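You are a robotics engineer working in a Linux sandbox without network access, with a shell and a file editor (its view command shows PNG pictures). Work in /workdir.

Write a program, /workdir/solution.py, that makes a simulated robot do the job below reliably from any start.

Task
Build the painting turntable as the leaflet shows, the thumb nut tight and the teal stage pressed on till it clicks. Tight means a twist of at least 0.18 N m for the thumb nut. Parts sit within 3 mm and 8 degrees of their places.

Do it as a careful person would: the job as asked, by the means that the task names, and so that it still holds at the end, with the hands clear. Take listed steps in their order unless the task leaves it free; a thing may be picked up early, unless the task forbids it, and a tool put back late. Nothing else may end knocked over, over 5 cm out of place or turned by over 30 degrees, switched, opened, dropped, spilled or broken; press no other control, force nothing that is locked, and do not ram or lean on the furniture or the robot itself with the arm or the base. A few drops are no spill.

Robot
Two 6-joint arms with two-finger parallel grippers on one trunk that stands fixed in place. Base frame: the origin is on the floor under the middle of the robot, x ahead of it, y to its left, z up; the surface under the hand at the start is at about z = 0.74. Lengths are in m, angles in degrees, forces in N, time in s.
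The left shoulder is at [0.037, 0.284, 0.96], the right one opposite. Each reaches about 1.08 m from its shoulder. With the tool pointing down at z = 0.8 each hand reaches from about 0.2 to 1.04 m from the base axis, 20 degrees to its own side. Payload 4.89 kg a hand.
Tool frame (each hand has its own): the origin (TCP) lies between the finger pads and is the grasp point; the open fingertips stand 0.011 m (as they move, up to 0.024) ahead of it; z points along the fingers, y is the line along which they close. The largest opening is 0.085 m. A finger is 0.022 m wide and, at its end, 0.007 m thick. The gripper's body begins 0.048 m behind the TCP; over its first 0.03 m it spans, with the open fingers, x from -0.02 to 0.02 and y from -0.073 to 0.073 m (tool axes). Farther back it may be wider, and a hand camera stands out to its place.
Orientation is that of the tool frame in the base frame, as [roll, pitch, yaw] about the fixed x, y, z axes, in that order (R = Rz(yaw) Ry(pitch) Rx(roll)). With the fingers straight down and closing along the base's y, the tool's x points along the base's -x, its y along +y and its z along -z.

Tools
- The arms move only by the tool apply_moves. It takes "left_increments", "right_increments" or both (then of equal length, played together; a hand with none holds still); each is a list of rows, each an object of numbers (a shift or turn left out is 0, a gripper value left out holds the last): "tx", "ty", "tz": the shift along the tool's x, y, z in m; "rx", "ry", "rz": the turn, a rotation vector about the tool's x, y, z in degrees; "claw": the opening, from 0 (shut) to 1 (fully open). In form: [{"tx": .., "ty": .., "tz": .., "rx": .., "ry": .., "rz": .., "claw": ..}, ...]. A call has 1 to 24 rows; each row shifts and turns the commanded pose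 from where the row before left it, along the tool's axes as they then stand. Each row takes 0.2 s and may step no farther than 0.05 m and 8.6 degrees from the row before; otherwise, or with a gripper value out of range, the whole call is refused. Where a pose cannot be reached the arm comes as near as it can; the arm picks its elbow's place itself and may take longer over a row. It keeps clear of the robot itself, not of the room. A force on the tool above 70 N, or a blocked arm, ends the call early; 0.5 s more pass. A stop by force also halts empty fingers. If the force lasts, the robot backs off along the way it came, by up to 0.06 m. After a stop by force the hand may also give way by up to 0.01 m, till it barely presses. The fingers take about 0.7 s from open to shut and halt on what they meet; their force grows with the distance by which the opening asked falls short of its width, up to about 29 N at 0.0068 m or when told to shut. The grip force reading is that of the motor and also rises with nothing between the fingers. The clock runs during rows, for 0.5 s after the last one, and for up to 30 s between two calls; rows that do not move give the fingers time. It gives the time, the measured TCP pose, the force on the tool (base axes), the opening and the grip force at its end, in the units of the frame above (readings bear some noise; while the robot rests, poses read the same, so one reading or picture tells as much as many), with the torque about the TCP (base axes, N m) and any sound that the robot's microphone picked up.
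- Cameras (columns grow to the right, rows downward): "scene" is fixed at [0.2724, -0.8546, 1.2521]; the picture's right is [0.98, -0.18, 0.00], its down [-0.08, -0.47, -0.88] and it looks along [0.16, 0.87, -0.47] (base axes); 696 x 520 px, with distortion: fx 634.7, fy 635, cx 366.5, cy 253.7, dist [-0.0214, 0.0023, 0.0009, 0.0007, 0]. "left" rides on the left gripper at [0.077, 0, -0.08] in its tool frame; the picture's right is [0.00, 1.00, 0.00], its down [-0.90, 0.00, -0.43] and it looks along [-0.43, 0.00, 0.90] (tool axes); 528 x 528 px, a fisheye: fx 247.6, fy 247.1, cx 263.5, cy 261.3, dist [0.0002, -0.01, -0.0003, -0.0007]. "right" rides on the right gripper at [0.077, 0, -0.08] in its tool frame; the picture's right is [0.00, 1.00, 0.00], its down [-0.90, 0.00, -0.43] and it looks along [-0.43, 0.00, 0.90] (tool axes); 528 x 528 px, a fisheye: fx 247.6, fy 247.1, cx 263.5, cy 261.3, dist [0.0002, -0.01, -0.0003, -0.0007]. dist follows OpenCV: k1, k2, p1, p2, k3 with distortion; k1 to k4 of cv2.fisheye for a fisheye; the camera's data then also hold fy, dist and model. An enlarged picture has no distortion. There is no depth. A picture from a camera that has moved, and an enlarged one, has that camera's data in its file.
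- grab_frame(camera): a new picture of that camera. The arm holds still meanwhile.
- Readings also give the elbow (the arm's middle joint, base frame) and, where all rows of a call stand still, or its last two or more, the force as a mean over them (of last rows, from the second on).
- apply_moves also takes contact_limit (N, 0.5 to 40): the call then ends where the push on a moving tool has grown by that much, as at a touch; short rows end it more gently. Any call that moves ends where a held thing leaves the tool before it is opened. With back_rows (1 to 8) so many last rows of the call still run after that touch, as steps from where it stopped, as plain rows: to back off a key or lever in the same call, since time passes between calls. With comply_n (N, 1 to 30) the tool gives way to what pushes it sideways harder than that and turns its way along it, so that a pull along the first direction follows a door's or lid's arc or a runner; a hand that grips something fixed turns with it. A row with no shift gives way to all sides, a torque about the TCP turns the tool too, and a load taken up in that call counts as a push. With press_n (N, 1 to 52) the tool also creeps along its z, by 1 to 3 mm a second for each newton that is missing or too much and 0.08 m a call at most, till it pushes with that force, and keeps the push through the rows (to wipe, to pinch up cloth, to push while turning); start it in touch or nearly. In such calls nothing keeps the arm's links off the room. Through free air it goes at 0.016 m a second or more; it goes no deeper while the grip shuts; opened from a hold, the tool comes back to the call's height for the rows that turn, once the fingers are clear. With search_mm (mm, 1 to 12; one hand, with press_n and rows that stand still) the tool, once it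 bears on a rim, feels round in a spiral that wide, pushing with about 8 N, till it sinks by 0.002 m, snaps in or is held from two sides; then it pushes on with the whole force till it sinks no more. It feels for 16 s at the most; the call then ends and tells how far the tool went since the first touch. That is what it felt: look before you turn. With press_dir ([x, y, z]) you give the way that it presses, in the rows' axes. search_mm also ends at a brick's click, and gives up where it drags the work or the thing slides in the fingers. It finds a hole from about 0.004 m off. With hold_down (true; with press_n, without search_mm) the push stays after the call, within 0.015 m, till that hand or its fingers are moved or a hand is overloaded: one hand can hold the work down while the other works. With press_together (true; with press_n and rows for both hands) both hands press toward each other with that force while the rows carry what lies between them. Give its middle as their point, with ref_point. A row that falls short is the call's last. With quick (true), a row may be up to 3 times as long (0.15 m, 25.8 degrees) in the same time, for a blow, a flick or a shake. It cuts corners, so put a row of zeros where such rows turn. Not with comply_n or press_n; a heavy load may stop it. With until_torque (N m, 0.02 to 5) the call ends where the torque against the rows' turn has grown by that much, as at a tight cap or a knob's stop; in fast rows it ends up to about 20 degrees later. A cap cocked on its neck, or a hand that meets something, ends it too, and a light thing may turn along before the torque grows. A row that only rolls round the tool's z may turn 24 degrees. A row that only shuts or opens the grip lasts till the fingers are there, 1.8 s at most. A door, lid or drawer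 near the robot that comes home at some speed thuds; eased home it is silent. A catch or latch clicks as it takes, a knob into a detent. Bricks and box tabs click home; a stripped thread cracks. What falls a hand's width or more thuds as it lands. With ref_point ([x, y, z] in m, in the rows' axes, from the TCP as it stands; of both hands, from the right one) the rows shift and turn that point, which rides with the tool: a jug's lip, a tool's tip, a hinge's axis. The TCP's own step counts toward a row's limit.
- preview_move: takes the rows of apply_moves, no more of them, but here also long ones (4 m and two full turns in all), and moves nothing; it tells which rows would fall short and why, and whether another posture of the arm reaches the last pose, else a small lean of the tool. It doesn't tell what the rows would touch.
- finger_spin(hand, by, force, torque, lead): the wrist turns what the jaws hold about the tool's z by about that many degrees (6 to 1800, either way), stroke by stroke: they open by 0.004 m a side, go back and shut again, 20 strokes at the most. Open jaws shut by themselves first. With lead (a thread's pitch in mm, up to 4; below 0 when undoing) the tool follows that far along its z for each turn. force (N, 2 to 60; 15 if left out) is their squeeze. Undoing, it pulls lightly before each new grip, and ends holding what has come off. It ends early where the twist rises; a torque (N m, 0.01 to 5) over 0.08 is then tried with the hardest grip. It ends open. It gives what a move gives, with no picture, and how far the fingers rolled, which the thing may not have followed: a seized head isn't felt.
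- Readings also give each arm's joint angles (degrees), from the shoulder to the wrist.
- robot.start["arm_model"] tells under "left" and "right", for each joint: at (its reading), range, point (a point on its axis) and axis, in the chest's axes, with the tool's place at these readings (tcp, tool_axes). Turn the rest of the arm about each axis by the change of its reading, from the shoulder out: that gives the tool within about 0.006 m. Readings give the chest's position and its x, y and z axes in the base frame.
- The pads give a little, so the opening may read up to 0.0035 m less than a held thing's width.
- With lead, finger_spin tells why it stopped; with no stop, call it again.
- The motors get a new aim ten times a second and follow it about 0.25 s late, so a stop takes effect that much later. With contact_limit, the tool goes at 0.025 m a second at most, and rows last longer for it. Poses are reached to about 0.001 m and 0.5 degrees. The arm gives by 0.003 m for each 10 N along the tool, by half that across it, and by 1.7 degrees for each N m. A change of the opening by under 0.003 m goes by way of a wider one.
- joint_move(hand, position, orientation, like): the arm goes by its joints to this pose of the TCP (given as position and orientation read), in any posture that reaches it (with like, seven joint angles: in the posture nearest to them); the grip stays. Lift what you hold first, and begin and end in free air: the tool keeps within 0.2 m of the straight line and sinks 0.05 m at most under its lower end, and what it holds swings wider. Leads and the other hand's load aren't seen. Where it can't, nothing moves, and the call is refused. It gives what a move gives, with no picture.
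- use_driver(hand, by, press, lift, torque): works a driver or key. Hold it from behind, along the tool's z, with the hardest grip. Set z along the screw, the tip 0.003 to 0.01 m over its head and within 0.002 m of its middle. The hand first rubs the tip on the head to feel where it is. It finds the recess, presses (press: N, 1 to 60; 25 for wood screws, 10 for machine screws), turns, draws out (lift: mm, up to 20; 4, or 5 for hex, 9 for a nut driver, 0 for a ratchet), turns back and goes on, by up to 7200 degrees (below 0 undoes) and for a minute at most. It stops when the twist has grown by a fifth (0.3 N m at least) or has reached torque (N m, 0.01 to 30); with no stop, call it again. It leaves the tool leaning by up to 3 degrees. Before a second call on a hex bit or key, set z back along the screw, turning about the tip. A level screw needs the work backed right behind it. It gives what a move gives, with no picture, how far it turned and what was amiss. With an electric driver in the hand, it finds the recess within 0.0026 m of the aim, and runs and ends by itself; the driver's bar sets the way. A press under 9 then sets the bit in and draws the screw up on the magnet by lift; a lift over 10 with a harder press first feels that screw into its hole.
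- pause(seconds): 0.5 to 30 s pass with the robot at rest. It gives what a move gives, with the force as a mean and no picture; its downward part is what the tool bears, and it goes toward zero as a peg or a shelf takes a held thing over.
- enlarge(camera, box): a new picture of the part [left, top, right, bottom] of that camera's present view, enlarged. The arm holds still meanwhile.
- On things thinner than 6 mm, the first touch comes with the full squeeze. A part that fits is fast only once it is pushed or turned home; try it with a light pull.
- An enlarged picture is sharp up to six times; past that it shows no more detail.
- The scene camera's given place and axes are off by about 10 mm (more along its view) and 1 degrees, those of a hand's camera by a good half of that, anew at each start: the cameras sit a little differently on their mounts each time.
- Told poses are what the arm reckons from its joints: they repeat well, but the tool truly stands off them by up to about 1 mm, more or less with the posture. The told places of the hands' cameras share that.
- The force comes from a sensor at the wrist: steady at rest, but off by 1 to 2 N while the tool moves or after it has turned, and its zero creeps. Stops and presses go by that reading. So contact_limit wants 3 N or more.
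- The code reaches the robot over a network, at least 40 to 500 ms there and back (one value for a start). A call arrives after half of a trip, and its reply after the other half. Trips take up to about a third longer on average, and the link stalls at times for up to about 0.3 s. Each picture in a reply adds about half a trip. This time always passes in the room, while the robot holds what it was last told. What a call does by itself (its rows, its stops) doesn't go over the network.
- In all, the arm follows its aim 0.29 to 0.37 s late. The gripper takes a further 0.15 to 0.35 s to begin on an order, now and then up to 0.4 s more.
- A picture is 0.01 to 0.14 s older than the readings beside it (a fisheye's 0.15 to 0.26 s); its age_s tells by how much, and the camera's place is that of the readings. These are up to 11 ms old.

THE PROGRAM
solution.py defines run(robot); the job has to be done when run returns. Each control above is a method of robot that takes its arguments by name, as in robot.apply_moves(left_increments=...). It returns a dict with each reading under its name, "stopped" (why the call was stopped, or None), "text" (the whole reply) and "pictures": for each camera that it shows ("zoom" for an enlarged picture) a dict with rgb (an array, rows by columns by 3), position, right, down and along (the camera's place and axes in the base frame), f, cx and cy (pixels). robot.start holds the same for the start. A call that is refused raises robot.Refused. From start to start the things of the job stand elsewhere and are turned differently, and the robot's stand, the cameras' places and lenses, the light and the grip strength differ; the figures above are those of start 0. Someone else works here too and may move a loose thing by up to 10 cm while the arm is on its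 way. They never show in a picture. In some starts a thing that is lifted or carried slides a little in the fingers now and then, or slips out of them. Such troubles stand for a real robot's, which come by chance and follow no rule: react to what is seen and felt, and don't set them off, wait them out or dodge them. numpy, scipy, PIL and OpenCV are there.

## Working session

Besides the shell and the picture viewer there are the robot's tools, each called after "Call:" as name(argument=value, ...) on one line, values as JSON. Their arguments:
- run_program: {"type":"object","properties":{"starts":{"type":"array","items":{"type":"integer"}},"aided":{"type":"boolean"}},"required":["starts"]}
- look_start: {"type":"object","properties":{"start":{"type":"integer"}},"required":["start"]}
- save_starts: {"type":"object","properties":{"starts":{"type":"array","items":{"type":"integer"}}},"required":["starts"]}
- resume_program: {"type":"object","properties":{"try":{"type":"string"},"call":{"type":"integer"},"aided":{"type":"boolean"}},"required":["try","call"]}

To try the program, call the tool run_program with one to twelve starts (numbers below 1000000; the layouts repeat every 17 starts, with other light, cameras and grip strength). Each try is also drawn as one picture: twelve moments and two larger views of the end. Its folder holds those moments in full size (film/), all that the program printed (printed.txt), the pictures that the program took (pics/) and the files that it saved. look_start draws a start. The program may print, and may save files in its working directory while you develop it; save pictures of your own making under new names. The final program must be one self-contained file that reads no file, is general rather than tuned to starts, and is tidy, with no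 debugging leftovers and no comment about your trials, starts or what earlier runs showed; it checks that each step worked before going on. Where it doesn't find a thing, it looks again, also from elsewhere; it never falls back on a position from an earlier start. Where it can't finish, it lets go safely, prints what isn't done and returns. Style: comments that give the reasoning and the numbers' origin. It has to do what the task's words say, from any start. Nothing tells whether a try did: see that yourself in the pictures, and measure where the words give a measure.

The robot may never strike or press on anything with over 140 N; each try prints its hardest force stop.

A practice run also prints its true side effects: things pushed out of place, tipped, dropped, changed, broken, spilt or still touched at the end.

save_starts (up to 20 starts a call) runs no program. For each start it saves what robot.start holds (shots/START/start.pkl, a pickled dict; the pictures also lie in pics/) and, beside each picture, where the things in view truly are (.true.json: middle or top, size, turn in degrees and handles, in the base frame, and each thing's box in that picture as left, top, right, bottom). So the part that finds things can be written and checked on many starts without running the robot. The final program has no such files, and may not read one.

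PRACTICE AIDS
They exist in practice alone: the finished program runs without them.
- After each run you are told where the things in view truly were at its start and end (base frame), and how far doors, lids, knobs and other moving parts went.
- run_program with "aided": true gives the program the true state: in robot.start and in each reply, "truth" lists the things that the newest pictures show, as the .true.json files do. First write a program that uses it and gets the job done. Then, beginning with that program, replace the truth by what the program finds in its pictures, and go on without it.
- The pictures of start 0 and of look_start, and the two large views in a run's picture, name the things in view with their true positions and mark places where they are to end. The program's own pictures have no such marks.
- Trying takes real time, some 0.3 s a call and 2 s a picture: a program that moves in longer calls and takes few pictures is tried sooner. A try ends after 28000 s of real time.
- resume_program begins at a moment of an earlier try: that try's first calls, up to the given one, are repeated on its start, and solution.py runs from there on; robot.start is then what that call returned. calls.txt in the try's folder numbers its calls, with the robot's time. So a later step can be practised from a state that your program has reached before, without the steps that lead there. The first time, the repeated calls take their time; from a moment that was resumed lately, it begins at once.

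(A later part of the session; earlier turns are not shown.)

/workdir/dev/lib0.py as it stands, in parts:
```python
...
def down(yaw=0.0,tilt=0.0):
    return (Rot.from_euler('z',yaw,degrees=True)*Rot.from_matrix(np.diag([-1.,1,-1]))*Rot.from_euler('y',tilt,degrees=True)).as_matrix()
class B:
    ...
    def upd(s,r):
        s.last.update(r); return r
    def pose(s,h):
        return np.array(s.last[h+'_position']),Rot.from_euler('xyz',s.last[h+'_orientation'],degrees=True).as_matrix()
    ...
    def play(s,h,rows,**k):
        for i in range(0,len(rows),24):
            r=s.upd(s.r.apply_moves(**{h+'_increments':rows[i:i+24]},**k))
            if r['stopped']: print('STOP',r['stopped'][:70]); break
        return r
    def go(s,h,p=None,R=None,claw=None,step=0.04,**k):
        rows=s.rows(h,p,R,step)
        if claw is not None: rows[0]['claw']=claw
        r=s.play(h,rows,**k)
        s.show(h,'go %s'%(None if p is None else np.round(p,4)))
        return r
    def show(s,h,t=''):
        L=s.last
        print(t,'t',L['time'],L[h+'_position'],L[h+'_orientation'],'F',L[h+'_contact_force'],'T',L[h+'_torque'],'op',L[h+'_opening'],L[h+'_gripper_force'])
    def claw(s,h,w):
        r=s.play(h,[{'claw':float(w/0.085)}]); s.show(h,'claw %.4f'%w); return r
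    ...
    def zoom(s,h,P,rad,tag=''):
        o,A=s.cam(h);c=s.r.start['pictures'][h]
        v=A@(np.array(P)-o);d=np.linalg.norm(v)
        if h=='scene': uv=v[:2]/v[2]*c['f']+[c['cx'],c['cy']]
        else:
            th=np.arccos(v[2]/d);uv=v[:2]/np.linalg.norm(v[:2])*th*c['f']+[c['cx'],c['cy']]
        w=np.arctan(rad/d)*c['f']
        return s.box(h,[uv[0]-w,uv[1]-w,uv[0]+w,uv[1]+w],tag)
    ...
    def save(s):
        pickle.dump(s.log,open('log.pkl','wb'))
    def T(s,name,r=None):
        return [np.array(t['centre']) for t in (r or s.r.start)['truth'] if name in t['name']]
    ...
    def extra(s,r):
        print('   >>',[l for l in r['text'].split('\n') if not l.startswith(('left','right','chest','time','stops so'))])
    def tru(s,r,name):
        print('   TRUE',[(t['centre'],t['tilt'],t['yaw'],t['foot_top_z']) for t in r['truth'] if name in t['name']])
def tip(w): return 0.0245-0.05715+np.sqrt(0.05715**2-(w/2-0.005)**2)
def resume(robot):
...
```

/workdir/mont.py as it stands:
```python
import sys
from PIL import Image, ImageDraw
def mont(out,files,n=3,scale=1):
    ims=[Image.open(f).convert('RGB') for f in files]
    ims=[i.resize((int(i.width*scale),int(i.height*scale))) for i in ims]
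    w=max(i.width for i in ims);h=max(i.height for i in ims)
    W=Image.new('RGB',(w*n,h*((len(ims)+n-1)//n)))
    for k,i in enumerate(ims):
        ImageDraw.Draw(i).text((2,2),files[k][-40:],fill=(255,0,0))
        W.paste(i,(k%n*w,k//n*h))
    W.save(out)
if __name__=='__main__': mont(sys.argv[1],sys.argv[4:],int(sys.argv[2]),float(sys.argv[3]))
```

Call:
resume_program(try="006_start14", call=180, aided=true)

```text
start 14: the program ran to its end; ended at 348 s after 70 calls; force stops 0; side effects: none; picture: runs/008_start14/film.png
truly, at the start (base frame, m): turntable base middle [0.571, -0.062, 0.774], turned -4.0 degrees; ball cage middle [0.444, 0.225, 0.752], turned -78.0 degrees; steel ball middle [0.637, 0.05, 0.749], turned -82.0 degrees; steel ball middle [0.661, 0.207, 0.749], turned 16.0 degrees; steel ball middle [0.413, 0.065, 0.749], turned 164.0 degrees; steel ball middle [0.353, 0.005, 0.749], turned -12.0 degrees; steel ball middle [0.484, 0.333, 0.753], turned -147.0 degrees; steel ball middle [0.402, -0.077, 0.749], turned 120.0 degrees; turntable platter middle [0.574, -0.305, 0.752], turned -90.0 degrees; spindle collar middle [0.395, -0.508, 0.744], turned 174.0 degrees; thumb nut middle [0.418, -0.274, 0.75], turned -147.0 degrees; painting stage middle [0.339, -0.366, 0.764], turned 162.0 degrees; bearing pan middle [0.504, 0.235, 0.745], turned -90.0 degrees; platter pan middle [0.519, -0.315, 0.745], turned -90.0 degrees; red hose plug middle [0.771, 0.41, 0.785], turned -90.0 degrees; turntable leaflet middle [0.825, -0.019, 0.873], turned -86.0 degrees
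truly, at the end (base frame, m): turntable base middle [0.568, -0.068, 0.774], turned -3.0 degrees; ball cage middle [0.569, -0.068, 0.762], turned -77.0 degrees; steel ball middle [0.58, -0.117, 0.763], turned -158.0 degrees; steel ball middle [0.617, -0.082, 0.763], turned -1.0 degrees; steel ball middle [0.606, -0.033, 0.763], turned -150.0 degrees; steel ball middle [0.558, -0.019, 0.763], turned -92.0 degrees; steel ball middle [0.521, -0.053, 0.763], turned -158.0 degrees; steel ball middle [0.533, -0.103, 0.763], turned 165.0 degrees; turntable platter middle [0.569, -0.068, 0.781], turned -90.0 degrees; spindle collar middle [0.583, -0.035, 0.782], turned 130.0 degrees; thumb nut middle [0.61, -0.033, 0.784], turned 135.0 degrees; painting stage middle [0.339, -0.366, 0.764], turned 162.0 degrees; bearing pan middle [0.504, 0.235, 0.745], turned -90.0 degrees; turntable leaflet middle [0.825, -0.019, 0.873], turned -86.0 degrees; platter pan middle [0.519, -0.315, 0.745], turned -90.0 degrees; red air hose middle [0.641, 0.5, 0.751]
.8518] t 316.2 [0.5708, -0.0613, 0.8513] [179.9, -0.1, 179.9] F [-0.1, -0.6, -0.8] T [0.09, -0.05, 0.0] op 0.0281 34.7
go [ 0.571  -0.062   0.8418] t 317.3 [0.5713, -0.0631, 0.8418] [179.9, 0.0, 179.9] F [-0.1, 0.1, -0.5] T [-0.01, -0.01, 0.02] op 0.0281 34.8
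go [ 0.571  -0.062   0.8418] t 318.2 [0.5708, -0.0617, 0.8415] [179.9, 0.0, 179.9] F [0.1, -0.2, -0.7] T [0.05, 0.02, 0.01] op 0.0281 35.3
   TRUE [([0.571, -0.062, 0.821], 0, -147.0, [0.815, 0.827])]
   TRUE [([0.568, -0.068, 0.774], 0, -3.0, [0.74, 0.809])]
STOP stopped in row 4 (right hand): the force on the tool changed by as muc
go [ 0.571  -0.062   0.8303] t 319.8 [0.5713, -0.0615, 0.8355] [179.9, 0.0, 179.9] F [-0.1, 0.3, 0.1] T [0.0, -0.02, 0.0] op 0.0281 34.7
   >> ["stopped in row 4 (right hand): the force on the tool changed by as much as was asked; the commanded pose now lies on the row's line, as far along as the tool got"]
   TRUE [([0.571, -0.062, 0.815], 0, -147.0, [0.809, 0.821])]
   TRUE [([0.568, -0.068, 0.774], 0, -3.0, [0.74, 0.809])]
press t 321.8 [0.5713, -0.0615, 0.8354] [179.9, 0.0, 179.8] F [-0.8, -0.4, 4.6] T [-0.03, 0.03, -0.02] op 0.0281 34.9
   >> []
spin t 342.7 [0.5717, -0.0629, 0.8326] [-179.8, -0.1, -130.0] F [0.0, -0.2, 0.9] T [0.06, 0.0, 0.07] op 0.0 25.6
   >> ['fingers rolled: 130.0', 'strokes: 2', 'stopped: the grip shut on nothing']
['stopped', 'text', 'time', 'chest position', 'chest axes', 'stops so far', 'fingers rolled', 'strokes', 'truth', 'pictures']
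   TRUE [([0.61, -0.033, 0.784], 180, 135.0, [0.778, 0.79])]
   TRUE [([0.568, -0.068, 0.774], 0, -3.0, [0.74, 0.809])]
spin t 345.0 [0.5717, -0.0629, 0.8326] [-179.8, -0.1, -130.0] F [-0.3, 0.2, 0.8] T [0.01, -0.05, 0.06] op 0.0 26.1
   >> ['fingers rolled: 0.0', 'strokes: 0', 'stopped: the jaws are shut, and hold nothing']
['stopped', 'text', 'time', 'chest position', 'chest axes', 'stops so far', 'fingers rolled', 'strokes', 'truth', 'pictures']
   TRUE [([0.61, -0.033, 0.784], 180, 135.0, [0.778, 0.79])]
   TRUE [([0.568, -0.068, 0.774], 0, -3.0, [0.74, 0.809])]
spin t 347.4 [0.5717, -0.0629, 0.8326] [-179.8, -0.1, -130.0] F [-0.4, 0.3, 0.9] T [0.0, -0.05, 0.05] op 0.0 25.8
   >> ['fingers rolled: 0.0', 'strokes: 0', 'stopped: the jaws are shut, and hold nothing']
['stopped', 'text', 'time', 'chest position', 'chest axes', 'stops so far', 'fingers rolled', 'strokes', 'truth', 'pictures']
   TRUE [([0.61, -0.033, 0.784], 180, 135.0, [0.778, 0.79])]
   TRUE [([0.568, -0.068, 0.774], 0, -3.0, [0.74, 0.809])]
```

```bash
cd /workdir; cut -c1-500 runs/008*/printed.txt | grep -v '^go' | head -50;  cd runs/008*; tail -2 calls.txt; F=(pics/*zoom.png); python3 ../../mont.py ../../m1.png 5 0.6 ${F[@]}
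```

```text
claw 0.0000 t 233.9 [0.522, -0.289, 0.7745] [180.0, 0.0, -180.0] F [0.1, 0.0, 0.4] T [0.08, 0.13, -0.01] op 0.032 35.3
   >> []
   TRUE [([0.572, -0.062, 0.822], 0, -90.0, [0.813, 0.831])]
   TRUE [([0.571, -0.062, 0.774], 0, -4.0, [0.74, 0.809])]
STOP stopped in row 11 (right hand): the force on the tool changed by as mu
   >> ["stopped in row 11 (right hand): the force on the tool changed by as much as was asked; the commanded pose now lies on the row's line, as far along as the tool got"]
search t 258.1 [0.5679, -0.0676, 0.8031] [179.9, 0.5, -180.0] F [0.0, -1.9, 8.5] T [0.06, -0.03, 0.0] op 0.032 34.8
   >> ['the right tool went since the first touch: [-0.0033, -0.0058, -0.0003]']
   TRUE [([0.568, -0.067, 0.781], 0, -90.0, [0.773, 0.79])]
   TRUE [([0.568, -0.068, 0.774], 0, -3.0, [0.74, 0.809])]
claw 0.0420 t 260.0 [0.5679, -0.0676, 0.8032] [179.8, 0.6, -180.0] F [0.2, -0.3, -0.4] T [0.05, 0.02, 0.0] op 0.0424 0.0
claw 0.0850 t 262.6 [0.5708, -0.0623, 0.8662] [180.0, -0.1, -180.0] F [0.5, -0.2, -0.4] T [0.02, 0.07, -0.03] op 0.0853 0.0
   TRUE [([0.568, -0.067, 0.781], 0, -90.0, [0.773, 0.79])]
   TRUE [([0.568, -0.068, 0.774], 0, -3.0, [0.74, 0.809])]
claw 0.0000 t 271.2 [0.3948, -0.5078, 0.7665] [-179.9, 0.0, -179.9] F [0.0, -0.2, -0.5] T [0.03, 0.0, 0.04] op 0.0237 34.1
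   >> []
   TRUE [([0.572, -0.062, 0.82], 0, 173.0, [0.815, 0.824])]
   TRUE [([0.568, -0.068, 0.774], 0, -3.0, [0.74, 0.809])]
STOP stopped in row 5 (right hand): the force on the tool changed by as muc
   >> ["stopped in row 5 (right hand): the force on the tool changed by as much as was asked; the commanded pose now lies on the row's line, as far along as the tool got"]
search t 298.8 [0.5714, -0.0645, 0.8349] [179.8, 0.5, 178.9] F [3.0, 0.6, 8.1] T [-0.06, 0.01, 0.0] op 0.0237 34.7
   >> ['the right tool went since the first touch: [0.0002, -0.0029, 0.0]']
   TRUE [([0.572, -0.064, 0.813], 0, 173.0, [0.809, 0.818])]
   TRUE [([0.568, -0.068, 0.774], 0, -3.0, [0.74, 0.809])]
claw 0.0340 t 300.6 [0.5713, -0.0644, 0.8349] [179.9, 0.5, 178.9] F [0.1, 0.5, 0.1] T [-0.08, 0.06, -0.03] op 0.0335 0.1
claw 0.0850 t 303.2 [0.5699, -0.063, 0.8664] [-179.8, 0.3, 179.8] F [-0.4, -0.3, -0.1] T [0.03, -0.01, -0.03] op 0.0853 0.0
   TRUE [([0.587, -0.037, 0.782], 180, 130.0, [0.778, 0.787])]
   TRUE [([0.568, -0.068, 0.774], 0, -3.0, [0.74, 0.809])]
claw 0.0000 t 312.3 [0.4178, -0.2739, 0.7711] [179.9, 0.0, 179.9] F [0.0, 0.1, 0.1] T [-0.01, -0.01, 0.02] op 0.0281 34.5
   >> []
   TRUE [([0.571, -0.062, 0.821], 0, -147.0, [0.815, 0.827])]
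   TRUE [([0.568, -0.068, 0.774], 0, -3.0, [0.74, 0.809])]
STOP stopped in row 4 (right hand): the force on the tool changed by as muc
   >> ["stopped in row 4 (right hand): the force on the tool changed by as much as was asked; the commanded pose now lies on the row's line, as far along as the tool got"]
   TRUE [([0.571, -0.062, 0.815], 0, -147.0, [0.809, 0.821])]
   TRUE [([0.568, -0.068, 0.774], 0, -3.0, [0.74, 0.809])]
press t 321.8 [0.5713, -0.0615, 0.8354] [179.9, 0.0, 179.8] F [-0.8, -0.4, 4.6] T [-0.03, 0.03, -0.02] op 0.0281 34.9
   >> []
spin t 342.7 [0.5717, -0.0629, 0.8326] [-179.8, -0.1, -130.0] F [0.0, -0.2, 0.9] T [0.06, 0.0, 0.07] op 0.0 25.6
   >> ['fingers rolled: 130.0', 'strokes: 2', 'stopped: the grip shut on nothing']
['stopped', 'text', 'time', 'chest position', 'chest axes', 'stops so far', 'fingers rolled', 'strokes', 'truth', 'pictures']
   TRUE [([0.61, -0.033, 0.784], 180, 135.0, [0.778, 0.79])]
   TRUE [([0.568, -0.068, 0.774], 0, -3.0, [0.74, 0.809])]
spin t 345.0 [0.5717, -0.0629, 0.8326] [-179.8, -0.1, -130.0] F [-0.3, 0.2, 0.8] T [0.01, -0.05, 0.06] op 0.0 26.1
   >> ['fingers rolled: 0.0', 'strokes: 0', 'stopped: the jaws are shut, and hold nothing']
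['stopped', 'text', 'time', 'chest position', 'chest axes', 'stops so far', 'fingers rolled', 'strokes', 'truth', 'pictures']
   TRUE [([0.61, -0.033, 0.784], 180, 135.0, [0.778, 0.79])]
   TRUE [([0.568, -0.068, 0.774], 0, -3.0, [0.74, 0.809])]
spin t 347.4 [0.5717, -0.0629, 0.8326] [-179.8, -0.1, -130.0] F [-0.4, 0.3, 0.9] T [0.0, -0.05, 0.05] op 0.0 25.8
   >> ['fingers rolled: 0.0', 'strokes: 0', 'stopped: the jaws are shut, and hold nothing']
249 347.4 s finger_spin
250 347.4 s enlarge
```

View /workdir/m1.png

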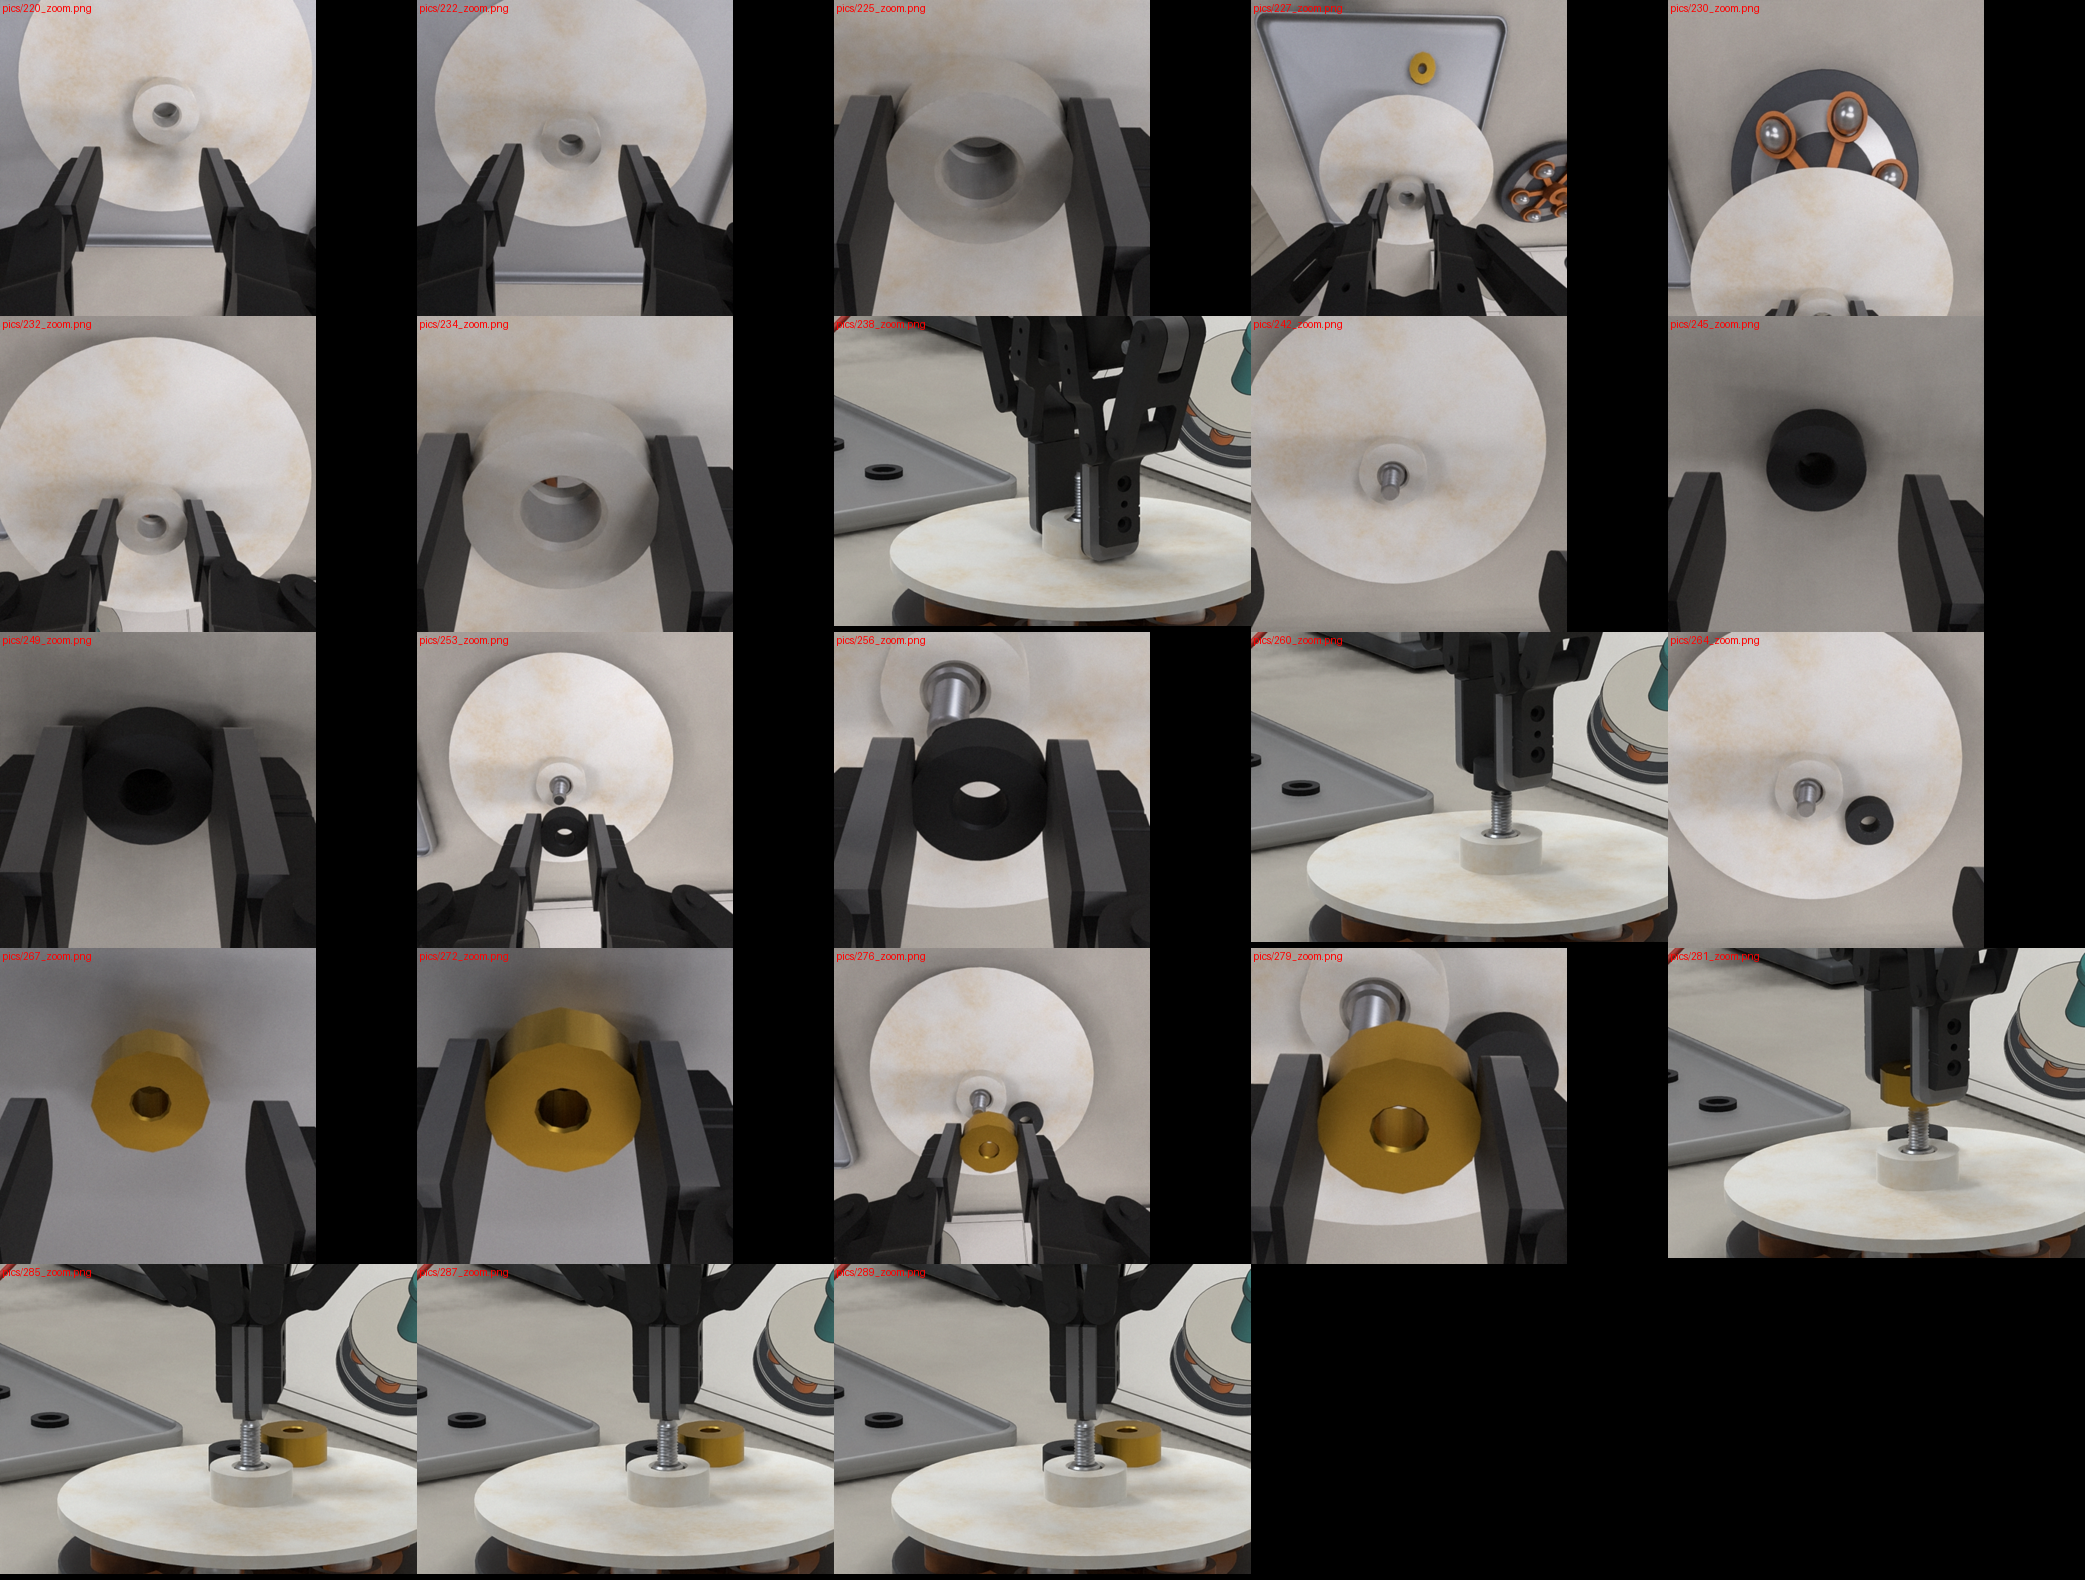

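```bash
cd /workdir; cut -c1-170 runs/008*/printed.txt | sed -n 8,24p; sed -n 181,215p runs/008*/calls.txt | tr '\n' ';'; cat dev/lib0.py - > solution.py <<'E'
def nudge(b,h,p):
    for i in range(3):
        if np.linalg.norm((b.pose(h)[0]-p)[:2])<.0005: break
        b.go(h,p)
def run(robot):
    b=resume(robot); h='right'
    b.claw(h,.042)
    b.go(h,b.pose(h)[0]*[1,1,0]+[0,0,.87])
    for name,z0,hgt,w,grip,seat in [('collar',.74,.009,.024,.002,.790),('nut',.744,.012,.028,.003,.8085)]:
        c=[q for q in b.T(name)][0]
        b.go(h,[*c[:2],0.87],down(0),claw=(w+.014)/.085)
        zg=z0+grip+tip(w)
        b.go(h,[*c[:2],zg+.02],down(0))
        nudge(b,h,[*c[:2],zg+.02])
        b.go(h,[*c[:2],zg],step=.005,contact_limit=5)
        r=b.claw(h,0);b.extra(r)
        zo=.809+.006+zg-z0
        b.go(h,[*c[:2],zo+.01],step=.02)
        r=b.zoom('scene',[.57,-.06,.78],.1,name+'_s');base=b.T('base',r)[0]+[.0003,.0003,0]; top=np.array([*base[:2],0.7545])
        b.go(h,[*base[:2],zo+.01],down(0))
        r=b.zoom(h,[*base[:2],.80],.035,name+'_wide');
        b.go(h,[*base[:2],zo]);nudge(b,h,[*base[:2],zo])
        r=b.zoom(h,[*base[:2],.815],.03,name+'_over');b.tru(r,name);b.tru(r,'base')
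        r=b.play(h,[{'tz':.002}]*int((zo-(seat+zg-z0-.005))/.002),contact_limit=4);b.show(h,'down')
        r=b.zoom('scene',top+[0,0,.04],.06,name+'_on');b.tru(r,name);b.tru(r,'base')
        if name=='nut': break
        b.claw(h,w+.01)
        b.go(h,[*base[:2],.87])
        r=b.zoom(h,top+[0,0,.04],.04,name+'_done');b.tru(r,name);b.tru(r,'base')
    r=b.play(h,[{'tz':0}]*6,press_n=4);b.show(h,'press');b.extra(r)
    for by in (360,1800,1800):
        r=b.upd(robot.finger_spin(hand=h,by=by,lead=1.25,torque=0.25));b.show(h,'spin');b.extra(r)
        r=b.zoom('scene',top+[0,0,.04],.06,'spun');b.tru(r,'nut');b.tru(r,'base')
    b.save()
E
```

```text
go [ 0.631  -0.062   0.8549] t 237.9 [0.6308, -0.0621, 0.8553] [-180.0, 0.1, -180.0] F [0.0, -0.2, -0.7] T [0.06, 0.02, 0.0] op 0.032 35.0
go [ 0.571  -0.062   0.8549] t 239.3 [0.571, -0.0624, 0.8555] [-180.0, 0.2, -180.0] F [0.3, 0.4, -1.1] T [-0.03, 0.08, -0.04] op 0.032 35.1
go [ 0.571  -0.062   0.8449] t 240.3 [0.5712, -0.0622, 0.8439] [-180.0, 0.1, -180.0] F [-0.2, 0.0, -1.0] T [0.0, 0.01, -0.01] op 0.032 34.7
   TRUE [([0.572, -0.062, 0.822], 0, -90.0, [0.813, 0.831])]
   TRUE [([0.571, -0.062, 0.774], 0, -4.0, [0.74, 0.809])]
STOP stopped in row 11 (right hand): the force on the tool changed by as mu
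go [ 0.571  -0.062   0.7979] t 243.2 [0.5712, -0.0614, 0.8198] [-180.0, 0.1, -180.0] F [0.3, 0.3, -2.0] T [-0.04, 0.05, -0.04] op 0.032 34.8
   >> ["stopped in row 11 (right hand): the force on the tool changed by as much as was asked; the commanded pose now lies on the row's line, as far along as the tool got
search t 258.1 [0.5679, -0.0676, 0.8031] [179.9, 0.5, -180.0] F [0.0, -1.9, 8.5] T [0.06, -0.03, 0.0] op 0.032 34.8
   >> ['the right tool went since the first touch: [-0.0033, -0.0058, -0.0003]']
   TRUE [([0.568, -0.067, 0.781], 0, -90.0, [0.773, 0.79])]
   TRUE [([0.568, -0.068, 0.774], 0, -3.0, [0.74, 0.809])]
claw 0.0420 t 260.0 [0.5679, -0.0676, 0.8032] [179.8, 0.6, -180.0] F [0.2, -0.3, -0.4] T [0.05, 0.02, 0.0] op 0.0424 0.0
go [ 0.571 -0.062  0.87 ] t 261.1 [0.5707, -0.0623, 0.8664] [180.0, -0.1, -180.0] F [0.2, -0.2, -0.3] T [0.03, 0.03, -0.03] op 0.0424 0.1
claw 0.0850 t 262.6 [0.5708, -0.0623, 0.8662] [180.0, -0.1, -180.0] F [0.5, -0.2, -0.4] T [0.02, 0.07, -0.03] op 0.0853 0.0
   TRUE [([0.568, -0.067, 0.781], 0, -90.0, [0.773, 0.79])]
   TRUE [([0.568, -0.068, 0.774], 0, -3.0, [0.74, 0.809])]
181 224.7 s grab_frame;182 224.8 s grab_frame;183 225.0 s grab_frame;184 226.1 s pause;185 228.0 s apply_moves;186 229.1 s apply_moves;187 229.2 s enlarge;188 230.4 s apply_moves;189 230.4 s enlarge;190 232.0 s apply_moves;191 233.9 s apply_moves;192 234.0 s enlarge;193 235.7 s apply_moves;194 235.8 s enlarge;195 237.9 s apply_moves;196 238.0 s enlarge;197 239.3 s apply_moves;198 239.4 s enlarge;199 240.3 s apply_moves;200 240.4 s enlarge;201 243.2 s apply_moves;202 258.1 s apply_moves;203 258.2 s enlarge;204 260.0 s apply_moves;205 261.1 s apply_moves;206 262.6 s apply_moves;207 262.7 s enlarge;208 265.9 s apply_moves;209 267.2 s apply_moves;210 267.2 s enlarge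;211 268.2 s apply_moves;212 269.7 s apply_moves;213 271.2 s apply_moves;214 271.3 s enlarge;215 273.0 s apply_moves;
```

Call:
resume_program(try="008_start14", call=203, aided=true)

```text
start 14: the program ran to its end; ended at 461 s after 49 calls; force stops 0; side effects: none; picture: runs/009_start14/film.png
truly, at the start (base frame, m): turntable base middle [0.571, -0.062, 0.774], turned -4.0 degrees; ball cage middle [0.444, 0.225, 0.752], turned -78.0 degrees; steel ball middle [0.637, 0.05, 0.749], turned -82.0 degrees; steel ball middle [0.661, 0.207, 0.749], turned 16.0 degrees; steel ball middle [0.413, 0.065, 0.749], turned 164.0 degrees; steel ball middle [0.353, 0.005, 0.749], turned -12.0 degrees; steel ball middle [0.484, 0.333, 0.753], turned -147.0 degrees; steel ball middle [0.402, -0.077, 0.749], turned 120.0 degrees; turntable platter middle [0.574, -0.305, 0.752], turned -90.0 degrees; spindle collar middle [0.395, -0.508, 0.744], turned 174.0 degrees; thumb nut middle [0.418, -0.274, 0.75], turned -147.0 degrees; painting stage middle [0.339, -0.366, 0.764], turned 162.0 degrees; bearing pan middle [0.504, 0.235, 0.745], turned -90.0 degrees; platter pan middle [0.519, -0.315, 0.745], turned -90.0 degrees; red hose plug middle [0.771, 0.41, 0.785], turned -90.0 degrees; turntable leaflet middle [0.825, -0.019, 0.873], turned -86.0 degrees
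truly, at the end (base frame, m): turntable base middle [0.568, -0.068, 0.774], turned -3.0 degrees; ball cage middle [0.568, -0.068, 0.762], turned -77.0 degrees; steel ball middle [0.579, -0.117, 0.763], turned -158.0 degrees; steel ball middle [0.521, -0.052, 0.763], turned -158.0 degrees; steel ball middle [0.532, -0.102, 0.763], turned 164.0 degrees; turntable platter middle [0.568, -0.067, 0.781], turned -90.0 degrees; spindle collar middle [0.568, -0.068, 0.795], turned 175.0 degrees; thumb nut middle [0.568, -0.068, 0.806], turned -86.0 degrees; painting stage middle [0.339, -0.366, 0.764], turned 162.0 degrees; bearing pan middle [0.504, 0.235, 0.745], turned -90.0 degrees; turntable leaflet middle [0.825, -0.019, 0.873], turned -86.0 degrees; platter pan middle [0.519, -0.315, 0.745], turned -90.0 degrees; red air hose middle [0.641, 0.5, 0.751]; blue air hose middle [0.675, 0.505, 0.755]; red hose plug middle [0.771, 0.41, 0.785], turned -90.0 degrees; blue hose plug middle [0.771, 0.465, 0.785], turned -90.0 degrees
 0.2, 0.0] T [-0.01, 0.04, 0.0] op 0.0416 0.1
go [ 0.418  -0.274   0.7908] t 292.5 [0.4182, -0.2744, 0.7914] [-179.8, -0.2, -180.0] F [0.0, -0.1, 0.1] T [0.01, 0.04, -0.03] op 0.0416 0.1
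go [ 0.418  -0.274   0.7708] t 294.1 [0.4179, -0.2737, 0.7705] [-179.8, -0.3, -180.0] F [0.0, 0.4, 0.3] T [-0.07, 0.01, 0.04] op 0.0416 0.0
claw 0.0000 t 296.2 [0.418, -0.2737, 0.7704] [-179.8, -0.3, -180.0] F [-0.1, 0.3, 0.1] T [-0.02, 0.0, 0.04] op 0.0281 35.1
   >> []
go [ 0.418  -0.274   0.8518] t 297.9 [0.4186, -0.2741, 0.8527] [-179.9, -0.3, -180.0] F [0.2, 0.4, -1.1] T [-0.04, 0.01, 0.0] op 0.0281 34.8
go [ 0.5683 -0.0677  0.8518] t 300.2 [0.5682, -0.0669, 0.8509] [-179.8, -0.3, -180.0] F [0.1, 0.0, -0.4] T [0.0, -0.01, 0.02] op 0.0281 34.5
go [ 0.5683 -0.0677  0.8418] t 301.2 [0.569, -0.0684, 0.8417] [-179.8, -0.3, -180.0] F [-0.1, 0.1, -0.6] T [-0.02, -0.01, 0.04] op 0.0281 35.3
go [ 0.5683 -0.0677  0.8418] t 302.1 [0.5682, -0.0679, 0.8416] [-179.8, -0.3, -180.0] F [0.0, -0.2, 0.0] T [0.03, 0.02, 0.02] op 0.0281 34.7
   TRUE [([0.568, -0.068, 0.821], 0, -147.0, [0.815, 0.827])]
   TRUE [([0.568, -0.068, 0.774], 0, -3.0, [0.74, 0.809])]
STOP stopped in row 5 (right hand): the force on the tool changed by as muc
down t 304.1 [0.5678, -0.0679, 0.8331] [-179.8, -0.3, -180.0] F [-1.0, -0.1, -1.0] T [0.0, -0.07, 0.01] op 0.0281 34.7
   TRUE [([0.568, -0.068, 0.813], 0, -147.0, [0.807, 0.819])]
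   TRUE [([0.568, -0.068, 0.774], 0, -3.0, [0.74, 0.809])]
press t 306.1 [0.5678, -0.0679, 0.8331] [-179.8, -0.2, -180.0] F [-1.4, -0.6, 4.7] T [-0.02, 0.01, 0.0] op 0.0281 34.9
   >> []
spin t 335.2 [0.5677, -0.0678, 0.8321] [179.9, 0.2, -179.6] F [0.3, -0.1, -0.1] T [0.03, 0.01, -0.02] op 0.0421 0.0
   >> ['fingers rolled: 360.0', 'strokes: 4']
   TRUE [([0.568, -0.068, 0.812], 0, -147.0, [0.806, 0.818])]
   TRUE [([0.568, -0.068, 0.774], 0, -3.0, [0.74, 0.809])]
spin t 400.5 [0.5681, -0.0676, 0.8287] [-179.3, 0.3, 50.2] F [-0.3, -0.1, -2.0] T [-0.05, -0.01, -0.13] op 0.0421 0.1
   >> ['fingers rolled: 1030.0', 'strokes: 7']
   TRUE [([0.568, -0.068, 0.808], 0, -97.0, [0.802, 0.814])]
   TRUE [([0.568, -0.068, 0.774], 0, -3.0, [0.74, 0.809])]
spin t 461.1 [0.5675, -0.0678, 0.8266] [180.0, -0.1, 80.1] F [0.1, 0.1, -1.7] T [-0.07, 0.01, -0.1] op 0.0424 0.1
   >> ['fingers rolled: 680.0', 'strokes: 6', 'stopped: the twist at the wrist rose to the torque asked for']
   TRUE [([0.568, -0.068, 0.806], 0, -86.0, [0.8, 0.812])]
   TRUE [([0.568, -0.068, 0.774], 0, -3.0, [0.74, 0.809])]
```

```bash
cd /workdir; cut -c1-400 runs/009*/printed.txt | grep -v '^go' | head -50;  cd runs/009*; tail -9 calls.txt; F=(pics/*zoom.png); python3 ../../mont.py ../../m1.png 5 0.6 ${F[@]}
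```

```text
claw 0.0420 t 261.5 [0.5678, -0.0676, 0.8031] [179.8, 0.5, 180.0] F [0.0, -0.5, 0.0] T [0.08, -0.01, 0.0] op 0.0424 0.1
claw 0.0000 t 272.7 [0.3944, -0.5085, 0.7661] [-179.9, 0.1, 180.0] F [0.0, 0.1, 0.4] T [-0.04, 0.01, 0.0] op 0.0237 34.7
   >> []
   TRUE [([0.57, -0.068, 0.819], 0, 174.0, [0.815, 0.824])]
   TRUE [([0.568, -0.068, 0.774], 0, -3.0, [0.74, 0.809])]
STOP stopped in row 6 (right hand): the force on the tool changed by as muc
down t 285.0 [0.5686, -0.0681, 0.8338] [-179.9, 0.1, 180.0] F [-0.2, 0.1, 0.0] T [-0.01, 0.02, -0.01] op 0.0237 34.5
   TRUE [([0.57, -0.068, 0.812], 0, 174.0, [0.808, 0.817])]
   TRUE [([0.568, -0.068, 0.774], 0, -3.0, [0.74, 0.809])]
claw 0.0340 t 286.5 [0.5686, -0.0681, 0.8338] [-179.9, 0.1, 180.0] F [0.3, 0.1, -0.1] T [-0.01, 0.06, 0.0] op 0.0335 0.0
   TRUE [([0.569, -0.068, 0.795], 3, 175.0, [0.79, 0.8])]
   TRUE [([0.568, -0.068, 0.774], 0, -3.0, [0.74, 0.809])]
claw 0.0000 t 296.2 [0.418, -0.2737, 0.7704] [-179.8, -0.3, -180.0] F [-0.1, 0.3, 0.1] T [-0.02, 0.0, 0.04] op 0.0281 35.1
   >> []
   TRUE [([0.568, -0.068, 0.821], 0, -147.0, [0.815, 0.827])]
   TRUE [([0.568, -0.068, 0.774], 0, -3.0, [0.74, 0.809])]
STOP stopped in row 5 (right hand): the force on the tool changed by as muc
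down t 304.1 [0.5678, -0.0679, 0.8331] [-179.8, -0.3, -180.0] F [-1.0, -0.1, -1.0] T [0.0, -0.07, 0.01] op 0.0281 34.7
   TRUE [([0.568, -0.068, 0.813], 0, -147.0, [0.807, 0.819])]
   TRUE [([0.568, -0.068, 0.774], 0, -3.0, [0.74, 0.809])]
press t 306.1 [0.5678, -0.0679, 0.8331] [-179.8, -0.2, -180.0] F [-1.4, -0.6, 4.7] T [-0.02, 0.01, 0.0] op 0.0281 34.9
   >> []
spin t 335.2 [0.5677, -0.0678, 0.8321] [179.9, 0.2, -179.6] F [0.3, -0.1, -0.1] T [0.03, 0.01, -0.02] op 0.0421 0.0
   >> ['fingers rolled: 360.0', 'strokes: 4']
   TRUE [([0.568, -0.068, 0.812], 0, -147.0, [0.806, 0.818])]
   TRUE [([0.568, -0.068, 0.774], 0, -3.0, [0.74, 0.809])]
spin t 400.5 [0.5681, -0.0676, 0.8287] [-179.3, 0.3, 50.2] F [-0.3, -0.1, -2.0] T [-0.05, -0.01, -0.13] op 0.0421 0.1
   >> ['fingers rolled: 1030.0', 'strokes: 7']
   TRUE [([0.568, -0.068, 0.808], 0, -97.0, [0.802, 0.814])]
   TRUE [([0.568, -0.068, 0.774], 0, -3.0, [0.74, 0.809])]
spin t 461.1 [0.5675, -0.0678, 0.8266] [180.0, -0.1, 80.1] F [0.1, 0.1, -1.7] T [-0.07, 0.01, -0.1] op 0.0424 0.1
   >> ['fingers rolled: 680.0', 'strokes: 6', 'stopped: the twist at the wrist rose to the torque asked for']
   TRUE [([0.568, -0.068, 0.806], 0, -86.0, [0.8, 0.812])]
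   TRUE [([0.568, -0.068, 0.774], 0, -3.0, [0.74, 0.809])]
244 304.1 s apply_moves
245 304.2 s enlarge
246 306.1 s apply_moves
247 335.2 s finger_spin
248 335.3 s enlarge
249 400.5 s finger_spin
250 400.6 s enlarge
251 461.1 s finger_spin
252 461.1 s enlarge
```

View /workdir/m1.png

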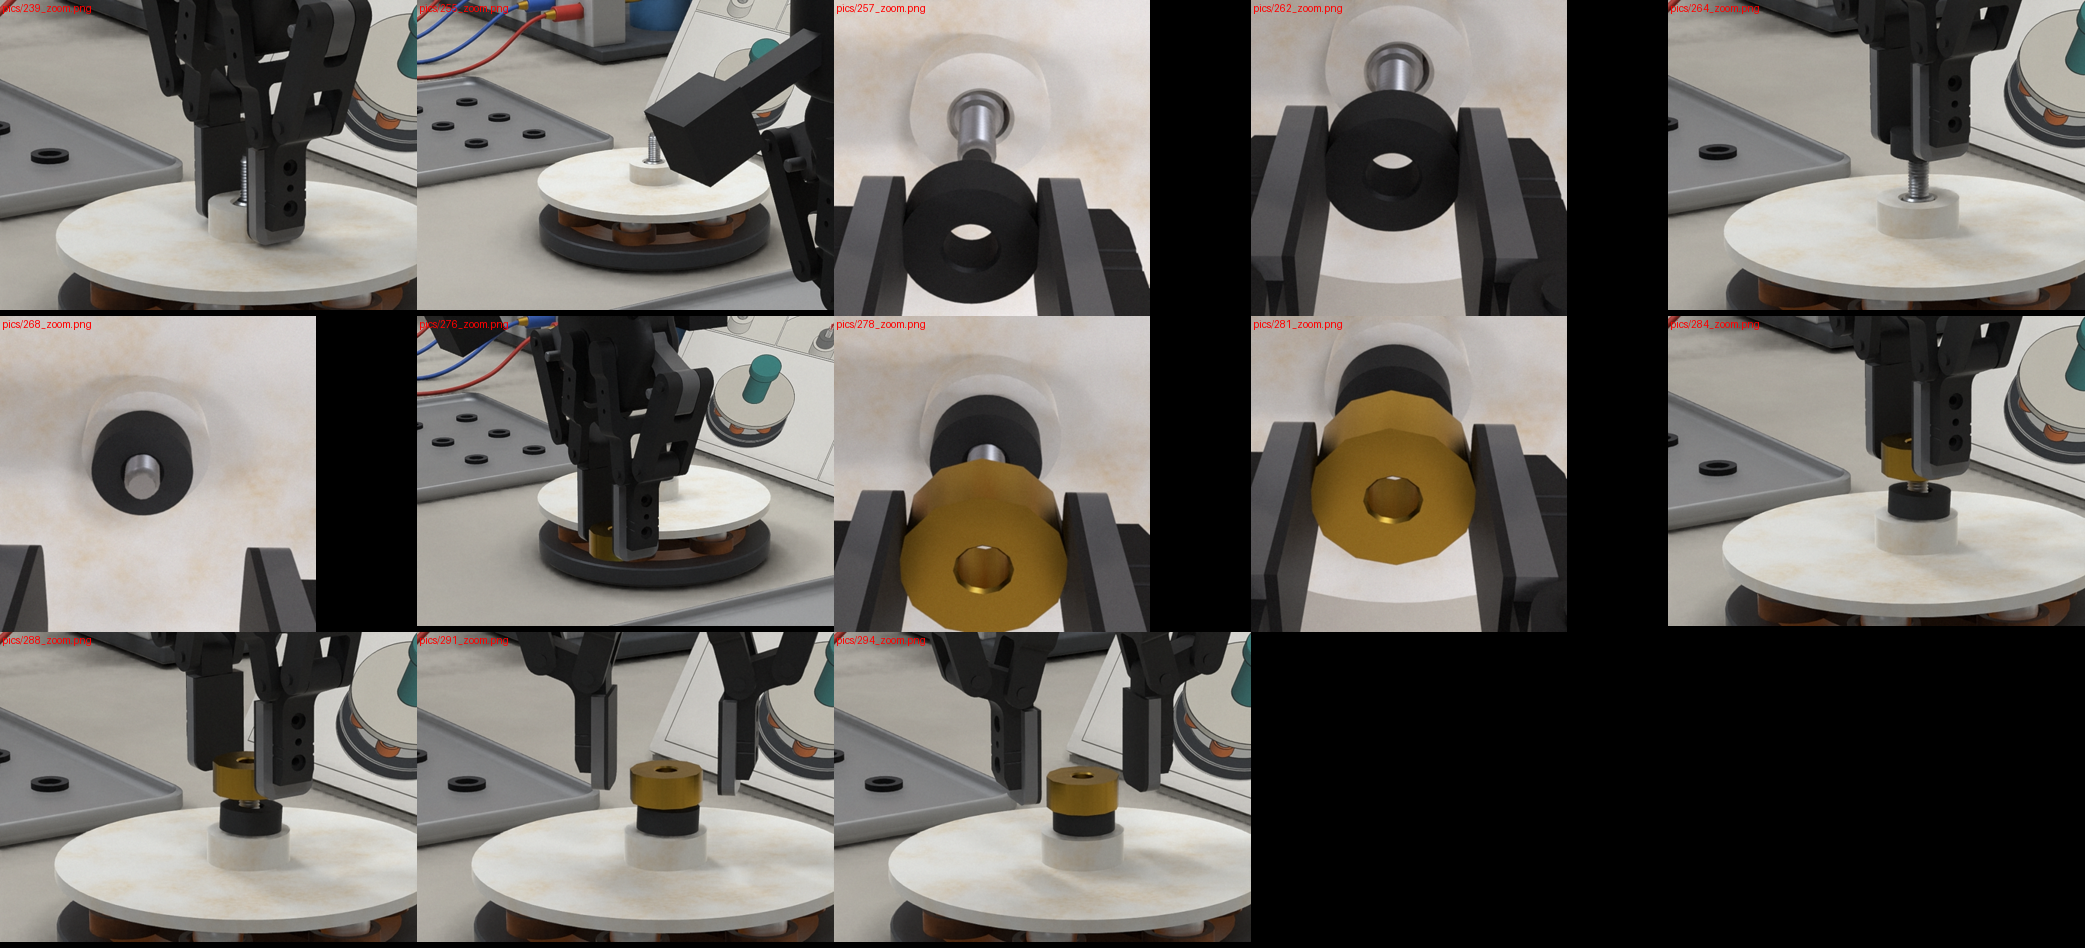

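```bash
cd /workdir; cat dev/lib0.py - > solution.py <<'E'
def nudge(b,h,p):
    for i in range(3):
        if np.linalg.norm((b.pose(h)[0]-p)[:2])<.0005: break
        b.go(h,p)
def run(robot):
    t0=time.time()
    b=resume(robot); h='right'
    b.claw(h,.042)
    b.go(h,b.pose(h)[0]*[1,1,0]+[0,0,.87])
    base=np.array([.5682,-.0678,0]);top=np.array([*base[:2],0.7545])
    for name,z0,hgt,w,grip,seat in [('collar',.74,.009,.024,.002,.790),('nut',.744,.012,.028,.003,.8085),('stage',.74,.048,.056,.032,.778)]:
        c=[q for q in b.T(name)][0]+([.001,0,0] if name=='collar' else 0)
        b.go(h,[*c[:2],0.87],down(0),claw=(w+.014)/.085)
        zg=z0+grip+tip(w)
        b.go(h,[*c[:2],zg+.025],down(0))
        nudge(b,h,[*c[:2],zg+.025])
        if name=='stage': b.zoom(h,[*c[:2],.77],.05,name+'_pre')
        b.go(h,[*c[:2],zg],step=.005,contact_limit=5)
        r=b.claw(h,0);b.extra(r)
        zo=.809+.006+zg-z0+(.004 if name=='stage' else 0)
        b.go(h,[*c[:2],zo+.01],step=.02)
        b.go(h,[*base[:2],zo+.01],down(170 if name=='nut' else 0))
        if name=='stage': b.zoom(h,[*base[:2],.80],.09,name+'_wide');
        b.go(h,[*base[:2],zo]);nudge(b,h,[*base[:2],zo])
        r=b.zoom(h,[*base[:2],.815+hgt/2],.03+hgt/3,name+'_over');b.tru(r,name);b.tru(r,'base')
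        r=b.play(h,[{'tz':.002}]*int((zo-(seat+zg-z0-.005))/.002),contact_limit=4);b.show(h,'down');b.extra(r)
        r=b.zoom('scene',top+[0,0,.04],.06,name+'_on');b.tru(r,name);b.tru(r,'base')
        print('real',time.time()-t0)
        if name=='nut':
            print(b.last['right_joint angles'],b.last["right joints allow a turn about the tool's z of"])
            r=b.play(h,[{'tz':0}]*2+[{'rz':20}]*15,press_n=3,until_torque=.12);b.show(h,'first');b.extra(r)
            for k in range(8):
                r=b.play(h,[{'claw':.036/.085}]+[{'rz':-300/13}]*13+[{'tz':.001},{'claw':.024/.085}]);b.show(h,'back');b.extra(r)
                r=b.play(h,[{'rz':300/13}]*13,until_torque=.12);b.show(h,'turn');b.extra(r);print(b.last['right_joint angles'])
                if r['stopped'] or k==1:
                    q=b.zoom('scene',top+[0,0,.04],.06,'spun');b.tru(q,'nut');b.tru(q,'base')
                    if b.T('nut',q)[0][2]<.8065: break
            b.claw(h,.036);b.claw(h,0)
            T0=b.last['right_torque'][2]
            for k in range(10):
                r=b.play(h,[{'rz':3}]);b.show(h,'tight');b.extra(r)
                if abs(r['right_torque'][2]-T0)>.4: break
            q=b.zoom('scene',top+[0,0,.04],.06,'spun');b.tru(q,'nut');b.tru(q,'base')
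        if name=='stage':
            for f in (6,12,18,25):
                r=b.play(h,[{'tz':0}]*8,press_n=f);b.show(h,'press');b.extra(r);print([k for k in r if not k.startswith(('left','right'))])
            q=b.zoom('scene',top+[0,0,.04],.06,'pressed');b.tru(q,'stage');b.tru(q,'base')
        b.claw(h,w+.01)
        b.go(h,[*base[:2],.88])
        r=b.zoom(h,top+[0,0,.04],.08,name+'_done');b.tru(r,name);b.tru(r,'base')
    b.save()
E
```

```text
(no output)
```

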